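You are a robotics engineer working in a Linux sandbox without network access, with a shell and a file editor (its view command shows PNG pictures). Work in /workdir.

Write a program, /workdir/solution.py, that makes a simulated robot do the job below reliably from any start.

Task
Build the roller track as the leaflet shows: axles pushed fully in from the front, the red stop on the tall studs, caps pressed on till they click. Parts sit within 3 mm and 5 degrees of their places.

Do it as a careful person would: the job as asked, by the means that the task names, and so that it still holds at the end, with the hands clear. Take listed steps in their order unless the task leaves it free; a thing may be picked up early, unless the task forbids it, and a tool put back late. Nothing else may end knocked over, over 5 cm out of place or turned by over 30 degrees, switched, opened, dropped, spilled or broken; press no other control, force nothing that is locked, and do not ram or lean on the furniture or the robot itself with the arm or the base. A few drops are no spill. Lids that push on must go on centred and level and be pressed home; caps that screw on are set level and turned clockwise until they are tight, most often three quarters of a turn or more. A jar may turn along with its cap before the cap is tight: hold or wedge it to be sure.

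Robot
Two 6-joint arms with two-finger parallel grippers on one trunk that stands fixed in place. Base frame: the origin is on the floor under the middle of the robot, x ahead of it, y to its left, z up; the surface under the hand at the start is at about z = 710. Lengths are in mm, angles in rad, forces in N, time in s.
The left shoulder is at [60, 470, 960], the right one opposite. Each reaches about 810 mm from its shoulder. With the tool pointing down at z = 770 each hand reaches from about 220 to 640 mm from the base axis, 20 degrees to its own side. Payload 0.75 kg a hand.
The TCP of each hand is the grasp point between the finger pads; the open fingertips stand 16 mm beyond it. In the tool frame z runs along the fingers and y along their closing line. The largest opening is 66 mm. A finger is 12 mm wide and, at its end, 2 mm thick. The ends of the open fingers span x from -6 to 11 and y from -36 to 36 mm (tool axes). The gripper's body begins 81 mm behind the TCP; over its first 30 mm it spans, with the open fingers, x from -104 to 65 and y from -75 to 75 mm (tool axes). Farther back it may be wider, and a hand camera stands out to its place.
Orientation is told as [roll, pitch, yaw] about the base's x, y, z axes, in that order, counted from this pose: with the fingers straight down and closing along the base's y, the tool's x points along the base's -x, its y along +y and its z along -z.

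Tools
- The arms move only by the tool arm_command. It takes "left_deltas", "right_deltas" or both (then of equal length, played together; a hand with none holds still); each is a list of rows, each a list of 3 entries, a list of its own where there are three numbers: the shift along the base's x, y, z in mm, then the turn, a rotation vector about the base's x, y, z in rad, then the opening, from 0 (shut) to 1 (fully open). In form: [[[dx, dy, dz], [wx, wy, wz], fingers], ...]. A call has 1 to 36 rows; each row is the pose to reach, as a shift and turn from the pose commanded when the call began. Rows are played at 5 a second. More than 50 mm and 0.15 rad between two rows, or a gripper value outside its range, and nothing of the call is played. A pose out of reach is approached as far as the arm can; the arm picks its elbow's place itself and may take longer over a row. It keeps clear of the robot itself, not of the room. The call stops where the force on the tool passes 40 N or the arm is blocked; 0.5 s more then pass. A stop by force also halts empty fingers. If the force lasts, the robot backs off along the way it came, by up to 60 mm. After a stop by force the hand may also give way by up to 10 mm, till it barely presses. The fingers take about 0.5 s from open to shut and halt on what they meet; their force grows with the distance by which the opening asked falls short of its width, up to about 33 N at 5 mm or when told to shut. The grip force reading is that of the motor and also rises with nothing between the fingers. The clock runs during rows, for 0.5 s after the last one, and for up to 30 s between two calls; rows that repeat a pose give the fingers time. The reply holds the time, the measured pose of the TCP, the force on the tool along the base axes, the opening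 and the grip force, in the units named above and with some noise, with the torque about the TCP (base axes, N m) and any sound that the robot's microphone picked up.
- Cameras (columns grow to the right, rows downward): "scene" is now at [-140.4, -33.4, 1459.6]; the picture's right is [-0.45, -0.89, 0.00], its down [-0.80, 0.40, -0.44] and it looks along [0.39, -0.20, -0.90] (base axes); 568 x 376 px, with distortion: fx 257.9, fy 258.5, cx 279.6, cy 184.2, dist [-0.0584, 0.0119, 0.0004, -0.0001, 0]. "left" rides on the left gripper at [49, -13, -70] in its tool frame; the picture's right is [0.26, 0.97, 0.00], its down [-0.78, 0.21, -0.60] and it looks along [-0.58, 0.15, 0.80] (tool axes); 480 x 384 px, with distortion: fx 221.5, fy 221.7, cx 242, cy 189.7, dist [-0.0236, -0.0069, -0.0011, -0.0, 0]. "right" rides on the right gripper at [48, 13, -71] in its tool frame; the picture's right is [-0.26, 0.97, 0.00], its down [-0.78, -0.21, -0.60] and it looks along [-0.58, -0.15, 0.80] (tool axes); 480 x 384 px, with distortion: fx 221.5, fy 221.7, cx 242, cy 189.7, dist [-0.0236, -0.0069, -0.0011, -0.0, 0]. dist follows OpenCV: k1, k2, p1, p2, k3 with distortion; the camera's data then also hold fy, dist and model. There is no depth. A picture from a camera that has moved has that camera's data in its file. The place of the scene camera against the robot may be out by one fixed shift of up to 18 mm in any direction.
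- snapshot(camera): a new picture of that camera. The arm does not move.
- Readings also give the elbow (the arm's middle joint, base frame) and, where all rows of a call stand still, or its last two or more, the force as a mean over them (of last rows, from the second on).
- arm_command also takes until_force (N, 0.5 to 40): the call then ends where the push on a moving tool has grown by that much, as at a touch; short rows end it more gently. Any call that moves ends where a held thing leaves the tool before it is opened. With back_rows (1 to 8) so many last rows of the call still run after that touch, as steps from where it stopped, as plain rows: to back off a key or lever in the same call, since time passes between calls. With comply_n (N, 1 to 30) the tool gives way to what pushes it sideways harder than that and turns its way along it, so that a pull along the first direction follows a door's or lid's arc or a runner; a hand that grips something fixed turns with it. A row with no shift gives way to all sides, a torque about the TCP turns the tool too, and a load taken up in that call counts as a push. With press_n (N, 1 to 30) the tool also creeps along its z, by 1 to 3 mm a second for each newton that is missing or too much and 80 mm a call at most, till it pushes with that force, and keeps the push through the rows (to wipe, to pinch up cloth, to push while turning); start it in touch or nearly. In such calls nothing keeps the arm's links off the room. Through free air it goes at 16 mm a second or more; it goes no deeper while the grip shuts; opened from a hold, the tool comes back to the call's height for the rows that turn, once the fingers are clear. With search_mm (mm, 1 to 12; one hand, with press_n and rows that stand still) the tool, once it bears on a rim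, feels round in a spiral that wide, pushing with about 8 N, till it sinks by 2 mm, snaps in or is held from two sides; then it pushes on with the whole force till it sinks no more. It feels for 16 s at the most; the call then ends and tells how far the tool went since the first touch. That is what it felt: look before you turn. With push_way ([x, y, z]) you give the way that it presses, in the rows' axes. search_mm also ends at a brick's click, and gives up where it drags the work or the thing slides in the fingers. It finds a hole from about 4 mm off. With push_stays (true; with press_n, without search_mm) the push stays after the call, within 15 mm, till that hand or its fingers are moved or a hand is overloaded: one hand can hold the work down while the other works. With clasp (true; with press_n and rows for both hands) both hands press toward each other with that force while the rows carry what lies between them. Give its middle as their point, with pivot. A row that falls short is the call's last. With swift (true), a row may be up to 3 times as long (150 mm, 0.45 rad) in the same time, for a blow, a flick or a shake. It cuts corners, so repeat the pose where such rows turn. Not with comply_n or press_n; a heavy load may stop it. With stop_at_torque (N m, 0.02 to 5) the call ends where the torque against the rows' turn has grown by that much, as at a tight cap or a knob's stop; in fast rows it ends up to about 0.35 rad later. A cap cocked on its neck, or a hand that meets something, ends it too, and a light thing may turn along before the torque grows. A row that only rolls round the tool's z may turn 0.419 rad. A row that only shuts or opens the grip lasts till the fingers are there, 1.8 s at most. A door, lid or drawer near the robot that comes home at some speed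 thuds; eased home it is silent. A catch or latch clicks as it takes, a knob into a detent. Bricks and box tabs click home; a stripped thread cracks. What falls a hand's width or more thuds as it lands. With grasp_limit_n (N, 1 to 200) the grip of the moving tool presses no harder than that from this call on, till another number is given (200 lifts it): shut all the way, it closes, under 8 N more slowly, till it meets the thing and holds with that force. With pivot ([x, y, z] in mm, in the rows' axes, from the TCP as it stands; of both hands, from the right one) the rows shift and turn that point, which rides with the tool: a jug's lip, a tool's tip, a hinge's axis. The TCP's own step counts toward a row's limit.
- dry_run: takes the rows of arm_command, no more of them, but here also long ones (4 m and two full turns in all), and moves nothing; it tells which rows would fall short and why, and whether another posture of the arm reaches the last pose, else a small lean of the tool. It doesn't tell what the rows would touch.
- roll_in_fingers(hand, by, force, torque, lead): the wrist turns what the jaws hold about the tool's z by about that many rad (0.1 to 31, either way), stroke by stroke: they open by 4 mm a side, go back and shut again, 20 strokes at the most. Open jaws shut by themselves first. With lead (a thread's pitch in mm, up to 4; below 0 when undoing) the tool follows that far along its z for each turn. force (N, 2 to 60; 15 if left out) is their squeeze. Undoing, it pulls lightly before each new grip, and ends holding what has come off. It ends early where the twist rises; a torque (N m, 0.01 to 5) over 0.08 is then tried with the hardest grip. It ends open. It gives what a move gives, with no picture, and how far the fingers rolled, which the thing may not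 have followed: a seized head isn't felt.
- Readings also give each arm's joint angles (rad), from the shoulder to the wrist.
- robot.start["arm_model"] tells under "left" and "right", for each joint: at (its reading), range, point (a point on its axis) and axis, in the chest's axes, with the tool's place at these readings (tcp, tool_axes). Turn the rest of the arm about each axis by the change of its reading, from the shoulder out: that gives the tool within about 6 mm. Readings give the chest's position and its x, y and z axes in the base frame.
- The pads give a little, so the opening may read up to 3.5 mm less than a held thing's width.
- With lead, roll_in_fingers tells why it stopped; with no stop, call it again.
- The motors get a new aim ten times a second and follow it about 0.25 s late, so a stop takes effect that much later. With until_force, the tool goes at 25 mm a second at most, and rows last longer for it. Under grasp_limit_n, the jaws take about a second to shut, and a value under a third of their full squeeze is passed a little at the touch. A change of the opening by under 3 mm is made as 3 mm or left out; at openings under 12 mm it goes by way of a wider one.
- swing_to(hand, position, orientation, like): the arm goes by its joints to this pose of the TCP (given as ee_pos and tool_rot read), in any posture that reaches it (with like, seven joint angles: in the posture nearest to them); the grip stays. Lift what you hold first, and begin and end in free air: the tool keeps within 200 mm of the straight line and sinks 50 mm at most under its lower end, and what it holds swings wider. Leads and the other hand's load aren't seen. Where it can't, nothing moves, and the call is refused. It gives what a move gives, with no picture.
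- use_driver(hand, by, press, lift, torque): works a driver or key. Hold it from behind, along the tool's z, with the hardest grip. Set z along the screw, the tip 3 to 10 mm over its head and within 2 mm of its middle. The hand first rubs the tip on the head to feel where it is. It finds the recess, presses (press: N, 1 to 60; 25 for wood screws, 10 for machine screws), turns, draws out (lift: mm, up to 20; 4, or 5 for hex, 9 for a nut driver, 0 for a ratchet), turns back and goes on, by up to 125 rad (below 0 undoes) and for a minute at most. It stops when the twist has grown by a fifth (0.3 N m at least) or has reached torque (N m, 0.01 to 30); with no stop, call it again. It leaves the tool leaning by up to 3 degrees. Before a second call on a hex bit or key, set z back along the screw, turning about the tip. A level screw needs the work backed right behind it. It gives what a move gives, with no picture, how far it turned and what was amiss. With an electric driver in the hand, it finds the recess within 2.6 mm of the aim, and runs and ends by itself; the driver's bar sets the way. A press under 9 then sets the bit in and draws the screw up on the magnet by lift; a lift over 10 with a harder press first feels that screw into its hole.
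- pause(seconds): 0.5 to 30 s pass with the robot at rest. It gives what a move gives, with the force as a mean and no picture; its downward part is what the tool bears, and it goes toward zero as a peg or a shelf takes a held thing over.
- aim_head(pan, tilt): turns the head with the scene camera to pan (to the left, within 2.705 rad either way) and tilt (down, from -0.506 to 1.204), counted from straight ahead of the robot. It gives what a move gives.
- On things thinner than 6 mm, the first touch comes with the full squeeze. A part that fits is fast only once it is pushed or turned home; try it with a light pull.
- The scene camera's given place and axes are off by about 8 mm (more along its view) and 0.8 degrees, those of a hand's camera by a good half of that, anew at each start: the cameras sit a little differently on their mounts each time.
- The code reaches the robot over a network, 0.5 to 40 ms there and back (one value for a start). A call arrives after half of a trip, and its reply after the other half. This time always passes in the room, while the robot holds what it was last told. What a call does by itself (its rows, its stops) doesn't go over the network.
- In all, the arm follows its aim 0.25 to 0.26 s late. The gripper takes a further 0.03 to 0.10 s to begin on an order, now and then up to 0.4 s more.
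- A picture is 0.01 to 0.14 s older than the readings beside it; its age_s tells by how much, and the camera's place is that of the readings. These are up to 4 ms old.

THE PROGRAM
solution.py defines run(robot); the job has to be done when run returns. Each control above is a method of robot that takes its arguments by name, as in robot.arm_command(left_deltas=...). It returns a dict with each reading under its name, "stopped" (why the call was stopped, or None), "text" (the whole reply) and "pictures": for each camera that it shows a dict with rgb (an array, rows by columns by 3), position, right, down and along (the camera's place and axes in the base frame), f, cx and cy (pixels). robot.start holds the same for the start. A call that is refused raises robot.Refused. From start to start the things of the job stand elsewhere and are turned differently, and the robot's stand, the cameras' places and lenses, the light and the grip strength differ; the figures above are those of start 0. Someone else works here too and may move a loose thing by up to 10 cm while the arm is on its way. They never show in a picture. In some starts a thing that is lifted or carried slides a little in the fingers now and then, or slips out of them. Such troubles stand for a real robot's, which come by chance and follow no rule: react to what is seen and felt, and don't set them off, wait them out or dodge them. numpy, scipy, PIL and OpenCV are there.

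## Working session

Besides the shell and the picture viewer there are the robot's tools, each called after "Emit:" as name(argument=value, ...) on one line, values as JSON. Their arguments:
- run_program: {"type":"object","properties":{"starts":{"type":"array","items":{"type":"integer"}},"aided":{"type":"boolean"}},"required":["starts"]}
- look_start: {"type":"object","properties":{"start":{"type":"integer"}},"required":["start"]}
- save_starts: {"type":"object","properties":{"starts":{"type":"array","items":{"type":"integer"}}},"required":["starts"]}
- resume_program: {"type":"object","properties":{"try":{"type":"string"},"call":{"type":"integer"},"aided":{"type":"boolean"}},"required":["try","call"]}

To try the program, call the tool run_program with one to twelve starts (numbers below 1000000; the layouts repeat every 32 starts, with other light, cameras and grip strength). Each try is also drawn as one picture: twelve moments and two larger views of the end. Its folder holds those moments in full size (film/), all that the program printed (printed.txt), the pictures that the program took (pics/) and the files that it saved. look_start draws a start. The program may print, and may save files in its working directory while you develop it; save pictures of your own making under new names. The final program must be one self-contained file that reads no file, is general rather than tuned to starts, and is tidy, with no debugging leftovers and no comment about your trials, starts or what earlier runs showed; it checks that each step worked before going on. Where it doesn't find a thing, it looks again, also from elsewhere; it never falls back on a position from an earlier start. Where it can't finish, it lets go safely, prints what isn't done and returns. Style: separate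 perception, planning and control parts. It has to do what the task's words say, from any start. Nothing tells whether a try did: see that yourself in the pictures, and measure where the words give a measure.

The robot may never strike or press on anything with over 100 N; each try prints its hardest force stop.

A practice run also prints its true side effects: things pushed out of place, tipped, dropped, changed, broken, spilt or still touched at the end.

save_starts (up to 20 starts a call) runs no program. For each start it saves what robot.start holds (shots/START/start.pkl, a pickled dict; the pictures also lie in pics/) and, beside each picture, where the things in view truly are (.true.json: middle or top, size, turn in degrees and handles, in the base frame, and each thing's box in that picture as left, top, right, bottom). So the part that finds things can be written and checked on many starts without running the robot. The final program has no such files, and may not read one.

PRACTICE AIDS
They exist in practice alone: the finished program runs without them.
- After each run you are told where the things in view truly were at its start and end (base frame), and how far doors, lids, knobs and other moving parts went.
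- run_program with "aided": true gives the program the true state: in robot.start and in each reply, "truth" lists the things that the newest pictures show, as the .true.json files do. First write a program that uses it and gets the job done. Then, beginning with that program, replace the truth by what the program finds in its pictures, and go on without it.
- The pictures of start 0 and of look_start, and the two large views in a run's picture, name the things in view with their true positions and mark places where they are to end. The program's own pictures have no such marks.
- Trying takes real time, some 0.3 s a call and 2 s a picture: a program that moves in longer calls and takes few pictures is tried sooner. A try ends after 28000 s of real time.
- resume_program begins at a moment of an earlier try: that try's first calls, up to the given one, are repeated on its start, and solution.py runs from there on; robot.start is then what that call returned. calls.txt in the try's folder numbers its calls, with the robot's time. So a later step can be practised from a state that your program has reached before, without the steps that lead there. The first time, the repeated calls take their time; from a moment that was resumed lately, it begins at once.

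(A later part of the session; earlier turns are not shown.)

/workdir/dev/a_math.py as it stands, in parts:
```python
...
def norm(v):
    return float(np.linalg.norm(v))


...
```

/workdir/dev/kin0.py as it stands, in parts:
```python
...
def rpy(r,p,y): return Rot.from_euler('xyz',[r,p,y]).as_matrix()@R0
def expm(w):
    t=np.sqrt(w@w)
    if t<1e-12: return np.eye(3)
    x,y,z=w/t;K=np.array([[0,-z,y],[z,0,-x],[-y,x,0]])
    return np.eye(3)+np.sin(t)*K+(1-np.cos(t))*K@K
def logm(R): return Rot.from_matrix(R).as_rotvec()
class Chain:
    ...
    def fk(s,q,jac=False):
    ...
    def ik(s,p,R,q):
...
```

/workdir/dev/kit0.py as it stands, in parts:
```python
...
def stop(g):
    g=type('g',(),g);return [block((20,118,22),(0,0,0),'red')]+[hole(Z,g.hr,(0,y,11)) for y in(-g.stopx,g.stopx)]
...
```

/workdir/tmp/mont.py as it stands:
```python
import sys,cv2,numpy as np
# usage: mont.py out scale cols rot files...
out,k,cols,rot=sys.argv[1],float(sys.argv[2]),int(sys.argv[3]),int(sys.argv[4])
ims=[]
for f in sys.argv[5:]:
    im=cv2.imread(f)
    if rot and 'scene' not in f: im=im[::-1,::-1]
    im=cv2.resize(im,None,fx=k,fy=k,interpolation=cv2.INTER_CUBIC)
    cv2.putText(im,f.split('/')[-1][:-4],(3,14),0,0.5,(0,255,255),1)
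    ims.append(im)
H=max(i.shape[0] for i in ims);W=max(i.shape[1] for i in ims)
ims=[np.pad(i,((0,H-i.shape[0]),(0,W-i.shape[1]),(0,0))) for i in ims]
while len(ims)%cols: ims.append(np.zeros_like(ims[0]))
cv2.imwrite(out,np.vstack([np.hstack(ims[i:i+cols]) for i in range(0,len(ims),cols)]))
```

```bash
cd /workdir; cat > solution.py <<'E'
import numpy as np, time, os, pickle, sys
sys.path.insert(0,'/workdir/dev')
from kin0 import *
np.set_printoptions(precision=1,suppress=True,linewidth=200)
LOG=[]
def run(robot):
    st=robot.start;H=('left','right');ch={h:Chain(st,h) for h in H}
    qc={h:np.array(st[h+'_joint angles'])[ch[h].k] for h in H};g={h:1 for h in H};last=dict(st)
    def log(r,tag,h,show=False):
        last.update(r);q=np.array(r[h+'_joint angles'])[ch[h].k]
        LOG.append(dict(kind='move',tag=tag,h=h,qc=qc[h].copy(),q=q,r=r))
        extra=[x for x in r['text'].split('\n') if not x.startswith(('left','right','chest','head','time'))]
        if show: print(tag,r['time'],'cmd',ch[h].fk(qc[h])[0],'p',r[h+'_ee_pos'],r[h+'_tool_rot'],'e',((qc[h]-q)*1e3).round(0),'f',r.get(h+'_mean force',r[h+'_contact_force']),r[h+'_moment'],r['stopped'],extra)
    def play(h,qs,tag,show=False,**kw):
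        p0,R0_=ch[h].fk(qc[h]);rows=[]
        for q in qs:
            p,R=ch[h].fk(q);rows.append([list(p-p0),list(logm(R@R0_.T)),g[h]])
        r=robot.arm_command(**{h+'_deltas':rows},**kw);qc[h]=np.array(qs[-1]);log(r,tag,h,show);return r
    def to(h,p,R,tag='',hold=0,show=False,n=None,**kw):
        q,e=ch[h].ik(np.array(p,float),R,qc[h])
        if e>1: print('unreach',tag,p,e)
        n=n or int(np.abs(q-qc[h]).sum()/0.14)+1
        qs=[qc[h]+(q-qc[h])*k/n for k in range(1,n+1)]+[q]*hold
        for i in range(0,len(qs),36): r=play(h,qs[i:i+36],tag,show,**kw)
        return r
    def snap(c):
        r=robot.snapshot(camera=c);LOG.append(dict(kind='pic',h=c,pic=r['pictures'][c],r={k:v for k,v in last.items() if k!='pictures'}))
    print(robot.dry_run(right_deltas=[[[0,0,0],[0,0,0],1],[[600,0,0],[0,0,0],1]])['text'])
    print(robot.dry_run(right_deltas=[[[0,0,0],[0,0,0],1]]))
    to('left',[330,250,950],rpy(0,0,0))
    for p in ([380,-60,900],[382,-60,900],[380,-60,890]):
        q,_=ch['right'].ik(np.array(p,float),rpy(0,0,0),qc['right'])
        r=robot.swing_to(hand='right',position=p,orientation=[0,0,0]);qc['right']=q;log(r,'swing','right',True)
    to('left',[380,140,900],rpy(-0.9,0,0)@np.eye(3)) if 0 else None
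    RL=Rot.from_euler('z',-np.pi/2).as_matrix()@rpy(0,-0.9,0)
    to('left',[380,110,930],RL,'obs',2,True)
    for yaw in (0,0.8,np.pi/2,2.4,-0.8,-np.pi/2):
        to('right',[380,-60,900],rpy(0,0,yaw),hold=1);snap('left')
    g['right']=0
    to('right',[380,-60,900],rpy(0,0,-np.pi/2),hold=3);snap('left')
    to('right',[380,-60,900],rpy(0,0,0),hold=3);snap('left')
    to('left',[330,250,950],RL)
    P=np.array([400,-340,800.])
    to('right',P,rpy(0,0,0),'above',2,True)
    for z in list(range(750,660,-8))+[690,720,740,760,780]:
        r=to('right',[400,-340,z],rpy(0,0,0),'press',2,True)
        if r['stopped']: break
    to('right',P,rpy(0,0,0),'above',2,True)
    to('right',[400,-340,700],rpy(0,0,0),'until',0,True,n=20,until_force=4)
    r=robot.pause(seconds=1);log(r,'pause','right',True)
    for pn in (10,25):
        r=robot.arm_command(right_deltas=[[[0,0,0],[0,0,0],0]]*15,press_n=pn);log(r,'press_n','right',True)
        r=robot.pause(seconds=1);log(r,'pause','right',True)
    for i in range(4):
        r=robot.arm_command(right_deltas=[[[0,0,10],[0,0,0],0]]*3);log(r,'up','right',True)
    pickle.dump(dict(log=LOG,start=st),open('log.pkl','wb'))
E
```

```text
(no output)
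```

Emit:
run_program(starts=[12])

```text
start 12: the program ran to its end; ended at 52 s after 37 calls; force stops 2, the hardest at 49 N; side effects: none; picture: runs/007_start12/film.png
truly, at the start (base frame, mm): blue side rail middle [308.0, -155.0, 743.0], turned -90.0 degrees; blue side rail middle [356.0, -155.0, 743.0], turned -90.0 degrees; orange roller middle [339.0, 161.0, 737.0], turned -90.0 degrees; headed axle middle [354.0, -370.0, 734.0], turned -90.0 degrees; orange roller middle [339.0, 103.0, 737.0], turned -90.0 degrees; headed axle middle [354.0, -420.0, 734.0], turned -90.0 degrees; orange roller middle [339.0, 45.0, 737.0], turned -90.0 degrees; headed axle middle [354.0, -470.0, 734.0], turned -90.0 degrees; orange roller middle [451.0, 161.0, 737.0], turned -90.0 degrees; headed axle middle [506.0, -370.0, 734.0], turned -90.0 degrees; orange roller middle [451.0, 103.0, 737.0], turned -90.0 degrees; headed axle middle [506.0, -420.0, 734.0], turned -90.0 degrees; orange roller middle [451.0, 45.0, 737.0], turned -90.0 degrees; headed axle middle [506.0, -470.0, 734.0], turned -90.0 degrees; red end stop middle [571.0, -155.0, 733.0], turned -90.0 degrees; yellow stud cap middle [549.0, 165.0, 730.0], turned -90.0 degrees
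truly, at the end (base frame, mm): blue side rail middle [308.0, -156.0, 743.0], turned -90.0 degrees; blue side rail middle [356.0, -156.0, 743.0], turned -90.0 degrees; orange roller middle [338.0, 160.0, 737.0], turned -90.0 degrees; headed axle middle [354.0, -370.0, 734.0], turned -90.0 degrees; orange roller middle [338.0, 102.0, 737.0], turned -90.0 degrees; headed axle middle [354.0, -420.0, 734.0], turned -90.0 degrees; orange roller middle [338.0, 44.0, 737.0], turned -90.0 degrees; headed axle middle [354.0, -470.0, 734.0], turned -90.0 degrees; orange roller middle [450.0, 160.0, 737.0], turned -90.0 degrees; headed axle middle [506.0, -370.0, 734.0], turned -90.0 degrees; orange roller middle [450.0, 102.0, 737.0], turned -90.0 degrees; headed axle middle [506.0, -420.0, 734.0], turned -90.0 degrees; orange roller middle [450.0, 44.0, 737.0], turned -90.0 degrees; headed axle middle [506.0, -470.0, 734.0], turned -90.0 degrees; red end stop middle [571.0, -156.0, 733.0], turned -90.0 degrees; yellow stud cap middle [530.0, 62.0, 730.0], turned -15.0 degrees
se now lies on the row's line, as far along as the tool got ['stops so far: 1, the hardest at 49 N', "stopped in row 4 (right hand): the force on the tool changed by as much as was asked; the commanded pose now lies on the row's line, as far along as the tool got"]
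pause 39.9 cmd [ 400.1 -339.8  700.1] p [401.3, -339.7, 800.5] [0.002, 0.007, -2.852] e [  -1.  279.  -10.    2. -265.    9.] f [1.7, 0.93, -1.17] [-0.02, -0.14, 0.01] None ['stops so far: 1, the hardest at 49 N']
press_n 43.4 cmd [ 400.1 -339.8  700.1] p [405.1, -338.1, 766.9] [0.0, 0.021, -2.845] e [  -1.  190.  -14.    1. -155.   18.] f [-2.46, -1.33, 7.59] [0.69, -0.59, 0.16] None ['stops so far: 1, the hardest at 49 N']
pause 44.9 cmd [ 400.1 -339.8  700.1] p [405.0, -338.1, 766.9] [0.0, 0.021, -2.845] e [  -1.  190.  -14.    1. -155.   18.] f [-3.88, -2.56, 11.8] [0.44, -0.39, 0.08] None ['stops so far: 1, the hardest at 49 N']
press_n 46.4 cmd [ 400.1 -339.8  700.1] p [405.6, -338.0, 766.7] [0.0, 0.028, -2.836] e [   1.  190.  -17.    1. -146.   28.] f [-12.14, -5.64, 23.1] [0.64, -0.59, 0.13] stopped in row 5 (right hand): the force on the tool passed its limit at 42 N (the readings are from after the stop); the commanded pose is now the measured one ['stops so far: 2, the hardest at 49 N', 'stopped in row 5 (right hand): the force on the tool passed its limit at 42 N (the readings are from after the stop); the commanded pose is now the measured one']
pause 47.9 cmd [ 400.1 -339.8  700.1] p [405.5, -338.1, 766.8] [0.0, 0.028, -2.836] e [   1.  192.  -17.    1. -146.   28.] f [-2.7, -2.01, 6.95] [0.23, -0.18, 0.07] None ['stops so far: 2, the hardest at 49 N']
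up 49.0 cmd [ 400.1 -339.8  700.1] p [400.3, -340.1, 767.8] [0.009, 0.0, -2.843] e [  -2.  193.  -17.   13. -179.    7.] f [-0.65, -0.62, -3.22] [0.04, -0.11, 0.02] None ['stops so far: 2, the hardest at 49 N']
up 50.2 cmd [ 400.1 -339.8  700.1] p [400.2, -340.3, 778.3] [0.009, 0.0, -2.843] e [  -2.  221.  -16.   13. -206.    7.] f [0.1, -0.47, -3.88] [0.06, -0.17, -0.01] None ['stops so far: 2, the hardest at 49 N']
up 51.3 cmd [ 400.1 -339.8  700.1] p [400.4, -339.7, 788.0] [0.009, 0.0, -2.843] e [  -4.  246.  -12.   13. -234.    6.] f [-0.55, -0.49, -3.73] [0.05, -0.12, 0.01] None ['stops so far: 2, the hardest at 49 N']
up 52.4 cmd [ 400.1 -339.8  700.1] p [400.9, -339.8, 797.7] [0.009, 0.002, -2.843] e [  -4.  270.   -9.   13. -263.    6.] f [-0.51, -0.49, -3.66] [0.04, -0.14, 0.0] None ['stops so far: 2, the hardest at 49 N']
```

```bash
cd /workdir; head -16 runs/007_start12/printed.txt | cut -c1-600; python3 tmp/mont.py tmp/m1.png 0.8 4 0 runs/007_start12/pics/*_left.png
```

```text
right hand would fall short: row 2 (row 2: the arm is stretched; short by 432.0 mm and 0.0 rad; no clear posture reaches the last pose from here)
{'stopped': None, 'text': 'every row is in reach', 'every row is in reach': '', 'pictures': {}}
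swing 4.0 cmd [380. -60. 900.] p [377.9, -64.6, 894.2] [-0.016, 0.014, 0.003] e [  2.  -0. -17.  -1.  -1.   6.] f [-4.7, -5.8, 0.2] [-0.1, 0.09, 0.01] None []
swing 4.7 cmd [382. -60. 900.] p [378.7, -63.3, 893.3] [-0.012, 0.012, 0.002] e [ -1.  -1. -20.  -1.   4.   2.] f [-3.8, -6.4, 0.6] [-0.02, 0.03, 0.0] None []
swing 5.5 cmd [380. -60. 890.] p [380.1, -61.4, 887.9] [-0.004, 0.004, 0.003] e [ 2. -2. -3. -1. -0.  5.] f [0.9, 0.3, 2.6] [-0.11, 0.1, 0.0] None []
obs 13.0 cmd [380. 110. 930.] p [377.7, 109.0, 933.3] [-0.021, -0.906, -1.574] e [  1.  -1.  13.  12. -29. -13.] f [-0.22, 0.11, 1.68] [0.03, 0.05, -0.09] None []
unreach  [380, -60, 900] 304.3632957516644
unreach  [380, -60, 900] 150.1968694238627
unreach  [380, -60, 900] 150.19686942386278
unreach  [380, -60, 900] 464.3445545968149
unreach above [ 400. -340.  800.] 572.3960124056089
above 34.0 cmd [ 400.1 -339.4  800.1] p [398.5, -340.2, 792.3] [0.002, -0.014, -2.854] e [ -0. -23.   3.   1.   3.   9.] f [3.48, 4.61, -0.19] [0.03, -0.01, -0.02] None []
unreach press [400, -340, 750] 572.8828248784561
press 35.4 cmd [ 400.1 -339.8  750.1] p [402.1, -341.3, 763.4] [0.0, 0.009, -2.845] e [  4.  37.   0.   2. -30.  23.] f [-15.48, -6.95, 29.15] [0.14, -0.06, 0.11] stopped in row 5 (right hand): the force on the tool passed its limit at 49 N (the readings are from after the stop); the commanded pose is now the measured one ['stops so far: 1, the hardest at 49 N', 'stopped in row 5 (right hand): the force on the tool passed its limit at 49 N (the readings are from after the stop); the commanded pose is now the measured one']
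unreach above [ 400. -340.  800.] 572.8514028687987
above 37.0 cmd [ 400.1 -339.8  799.9] p [396.7, -341.7, 802.2] [0.003, -0.014, -2.852] e [  0.   8.  -2.   2. -20.  13.] f [-0.22, -0.28, -3.31] [0.05, -0.16, 0.06] None ['stops so far: 1, the hardest at 49 N']
```

View /workdir/tmp/m1.png

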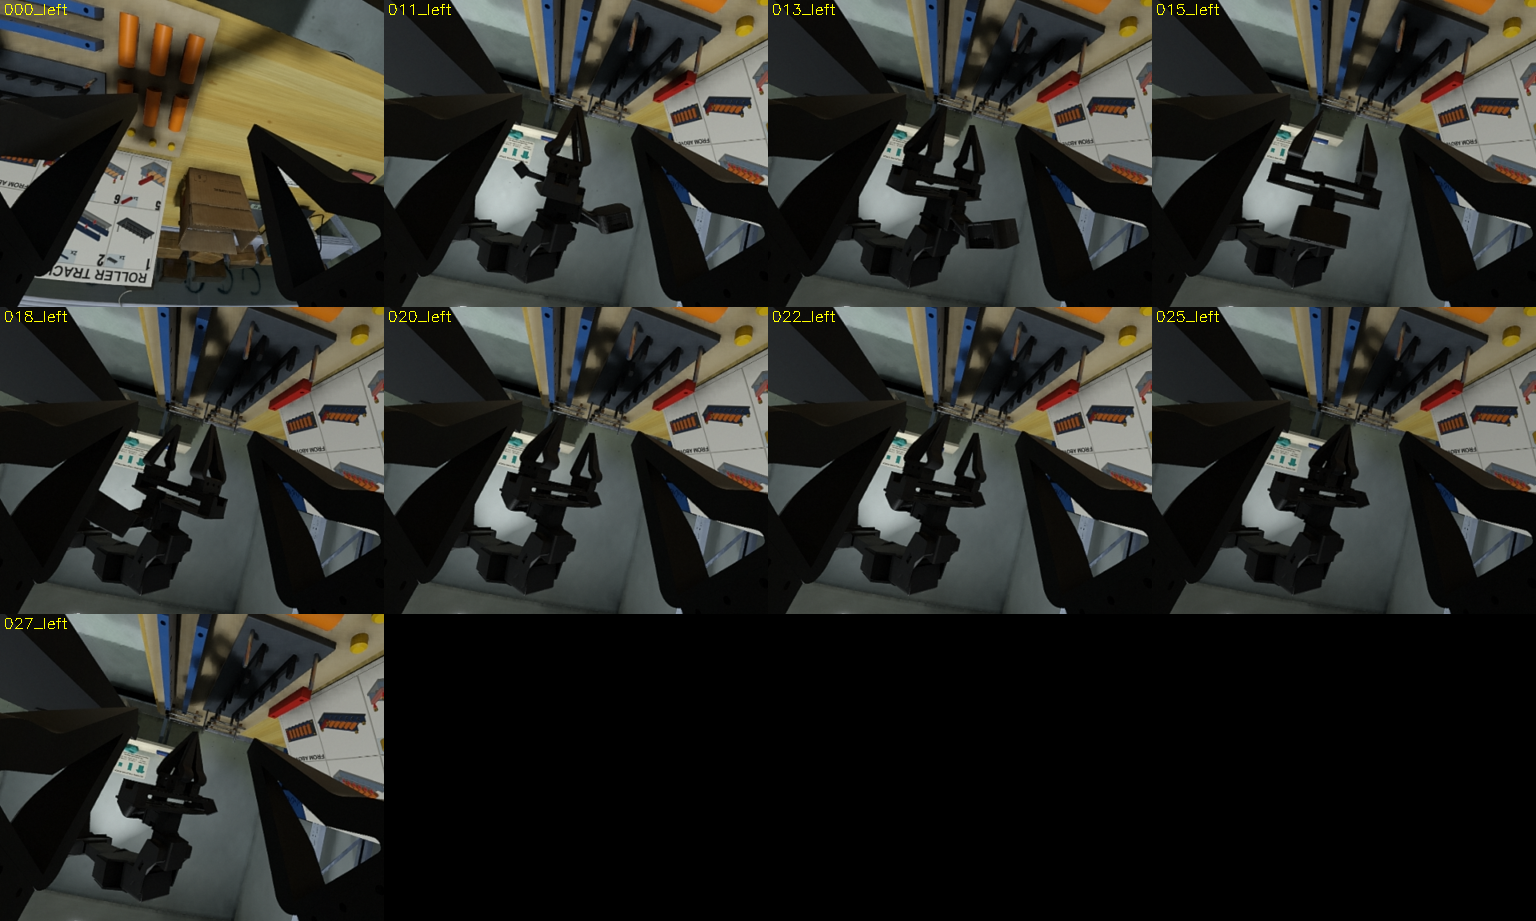

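```bash
cd /workdir
python3 - <<'E'
import cv2,numpy as np
P='runs/007_start12/pics/'
ims=[]
for f in('011','015','027'):
    im=cv2.imread(P+f+'_left.png')[110:330,140:330];im=(255*(im/255.)**0.45).astype('u1');ims.append(cv2.resize(im,None,fx=2.7,fy=2.7,interpolation=cv2.INTER_CUBIC)[::-1,::-1])
cv2.imwrite('tmp/c.png',np.hstack(ims))
import pickle
D=pickle.load(open('runs/005_start5/log.pkl','rb'))
Pp=[l for l in D['log'] if l['kind']=='pic']
ims=[]
for l in Pp[:4]:
    im=l['pic']['rgb'][:,:,::-1];im=(255*(im/255.)**0.5).astype('u1');im=cv2.resize(im,None,fx=1.6,fy=1.6,interpolation=cv2.INTER_CUBIC)
    for x in range(0,480,50):
        cv2.line(im,(int(x*1.6),0),(int(x*1.6),8),(0,0,255));cv2.putText(im,str(x),(int(x*1.6),20),0,0.4,(0,0,255))
    cv2.putText(im,str(l['r'][l['h']+'_grip_width']),(3,54),0,0.5,(0,255,255),1);ims.append(im)
cv2.imwrite('tmp/m1.png',np.vstack([np.hstack(ims[:2]),np.hstack(ims[2:])]))
E
```

```text
(no output)
```

View /workdir/tmp/c.png

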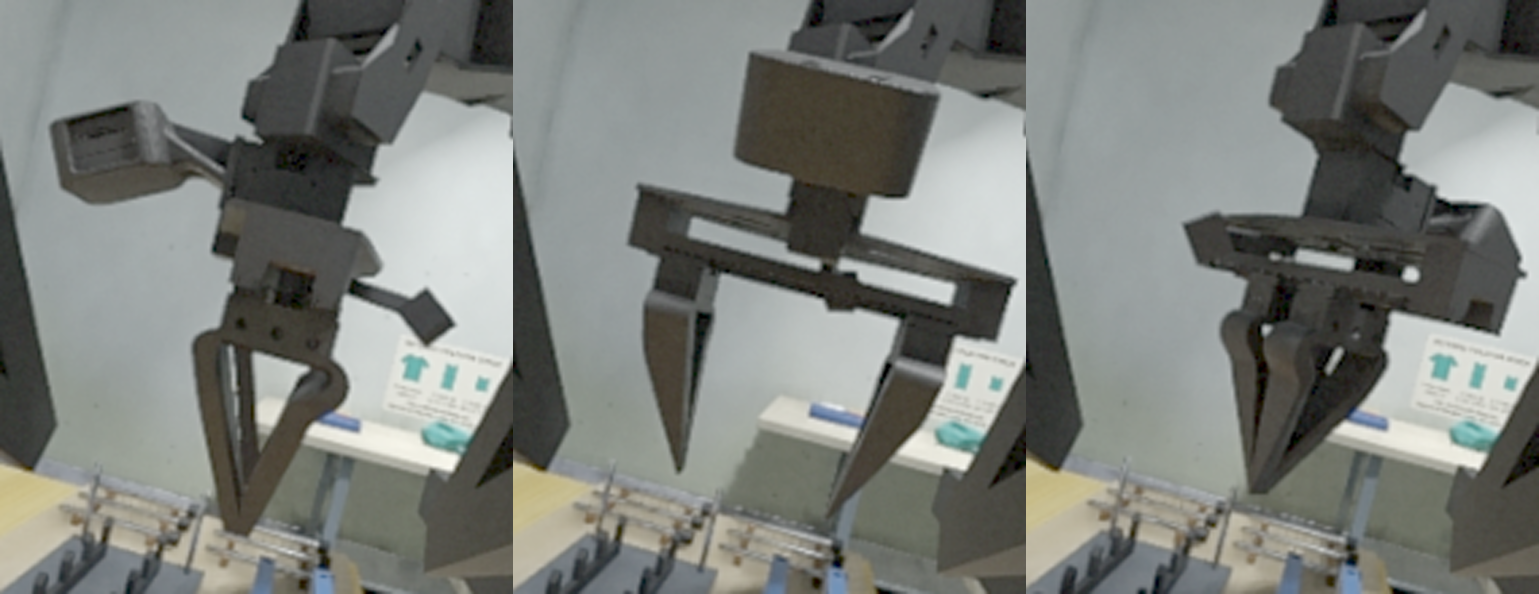

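View /workdir/tmp/m1.png

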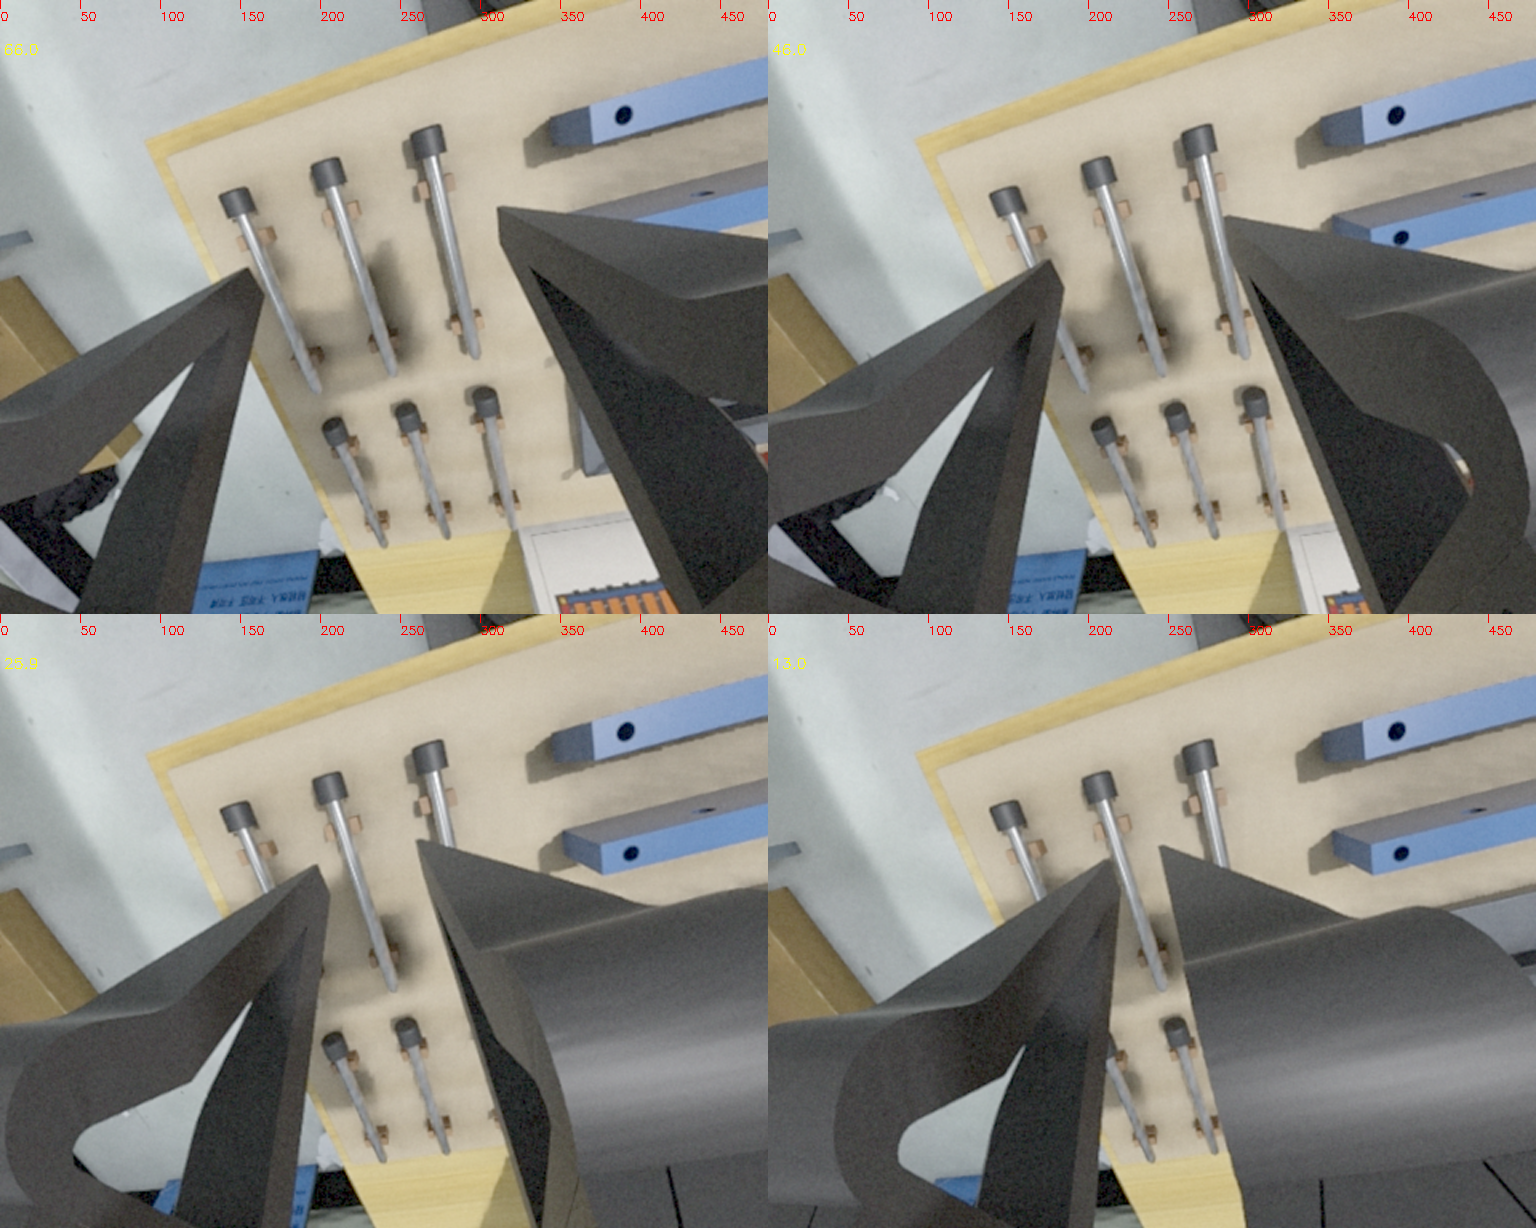

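```bash
cd /workdir; cat > tmp/fing2.py <<'E'
import pickle,sys,numpy as np
sys.path.insert(0,'dev');from kin0 import *
from scipy.optimize import least_squares
np.set_printoptions(precision=2,suppress=True,linewidth=200)
D=pickle.load(open('runs/005_start5/log.pkl','rb'));l=[l for l in D['log'] if l['kind']=='pic'][0];p=l['pic'];r=l['r']
Rt=rpy(*r['right_tool_rot']);Rm=Rt.T@np.array([p['right'],p['down'],p['along']]).T;pm=Rt.T@(p['position']-r['right_ee_pos']);print(pm,Rm,p['f'],p['cx'],p['cy'],p['dist'])
W=[66,46,25.9,13]
O=[('A',1,[(498,206),(457,216),(417,227),(391,232)]),('B',1,[(500,243),None,None,None]),('K',1,[(685,299),(585,320),(482,337),(417,349)]),('KO',1,[None,(755,271),(660,291),(597,304)]),
('A',-1,[(248,267),(282,259),(318,250),(341,245)]),('B',-1,[(265,294),(296,287),(330,280),(351,274)]),('K',-1,[None,None,(150,400),(212,388)]),
('E1',-1,[(192,614),(233,614),(291,614),(329,614)]),('E1',1,[(686,614),(613,614),(517,614),None])]
N=['A','B','K','KO']
def proj(x,X):
    c=(X-pm-x[3:6])@(expm(x[:3])@Rm);a,b=c[0]/c[2],c[1]/c[2];r2=a*a+b*b;k1,k2,p1,p2,_=p['dist'];d=1+k1*r2+k2*r2*r2
    return np.array([p['f']*(a*d+2*p1*a*b+p2*(r2+2*a*a))+p['cx'],p['fy']*(b*d+p1*(r2+2*b*b)+2*p2*a*b)+p['cy']])
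def res(x):
    P=dict(zip(N,x[6:18].reshape(-1,3)));r=list(x[:3]/0.01)+list(x[3:6]/4)+[P['A'][1]/0.3,P['B'][1]/0.3,P['K'][1]/0.5,(P['A'][2]-16)/0.5,(P['A'][0]+P['B'][0])/1]
    for n,s,L in O:
        for w,u in zip(W,L):
            if u is None: continue
            u=(np.array(u)+.5)/1.6-.5
            if n=='E1':
                B=P['B']*[1,0,1]+[0,s*w/2,0];a=proj(x,B+[x[18]*.4,0,-15]);b=proj(x,B+[x[18]*.9,0,-34]);t=(b-a)/np.linalg.norm(b-a);r.append((t[0]*(u-a)[1]-t[1]*(u-a)[0])/3)
            else: r+=list(proj(x,P[n]*[1,s,1]+[0,s*w/2,0])-u)
    return np.array(r)
s=least_squares(res,np.r_[np.zeros(6),5,0,16,-5,0,16,25,0,-30,25,20,-30,-8],loss='soft_l1');print(s.fun,np.degrees(s.x[:3]),s.x[3:6],dict(zip(N,s.x[6:18].reshape(-1,3))),s.x[18])
E
python3 tmp/fing2.py
```

```text
[ 48.01  12.5  -71.23] [[-0.26 -0.78 -0.58]
 [ 0.97 -0.21 -0.15]
 [-0.   -0.6   0.8 ]] 221.5 242.0 189.7 [-0.02 -0.01 -0.   -0.    0.  ]
[-0.45 -0.09 -0.38 -1.33  0.67  1.13  0.77  0.43 10.65 -0.09  0.1  -0.46  0.5  -0.42  0.38 -0.38 -0.49  0.25  0.15 -0.24 -1.16  5.68 -1.32 -0.12 -0.92 -0.95  1.06  0.17  1.1   0.3   0.21 -0.76  0.1
  0.35 -0.33  0.    0.07  0.02 -0.13 -0.32  0.1  -0.07 -0.33 -0.58  0.49  0.34  0.22  0.18 -0.22  0.95  0.36  8.4  -1.26  0.07  0.69 -4.71 -1.05  0.38  1.76 -2.99 -7.49 -6.03] [-0.26 -0.05 -0.22] [-5.3   2.66  4.5 ] {'A': array([ 4.77,  0.23, 15.95]), 'B': array([-4.67,  0.13, 15.94]), 'K': array([ 17.24,   5.33, -40.46]), 'KO': array([ 14.54,  25.42, -35.74])} -5.339714637494968
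```

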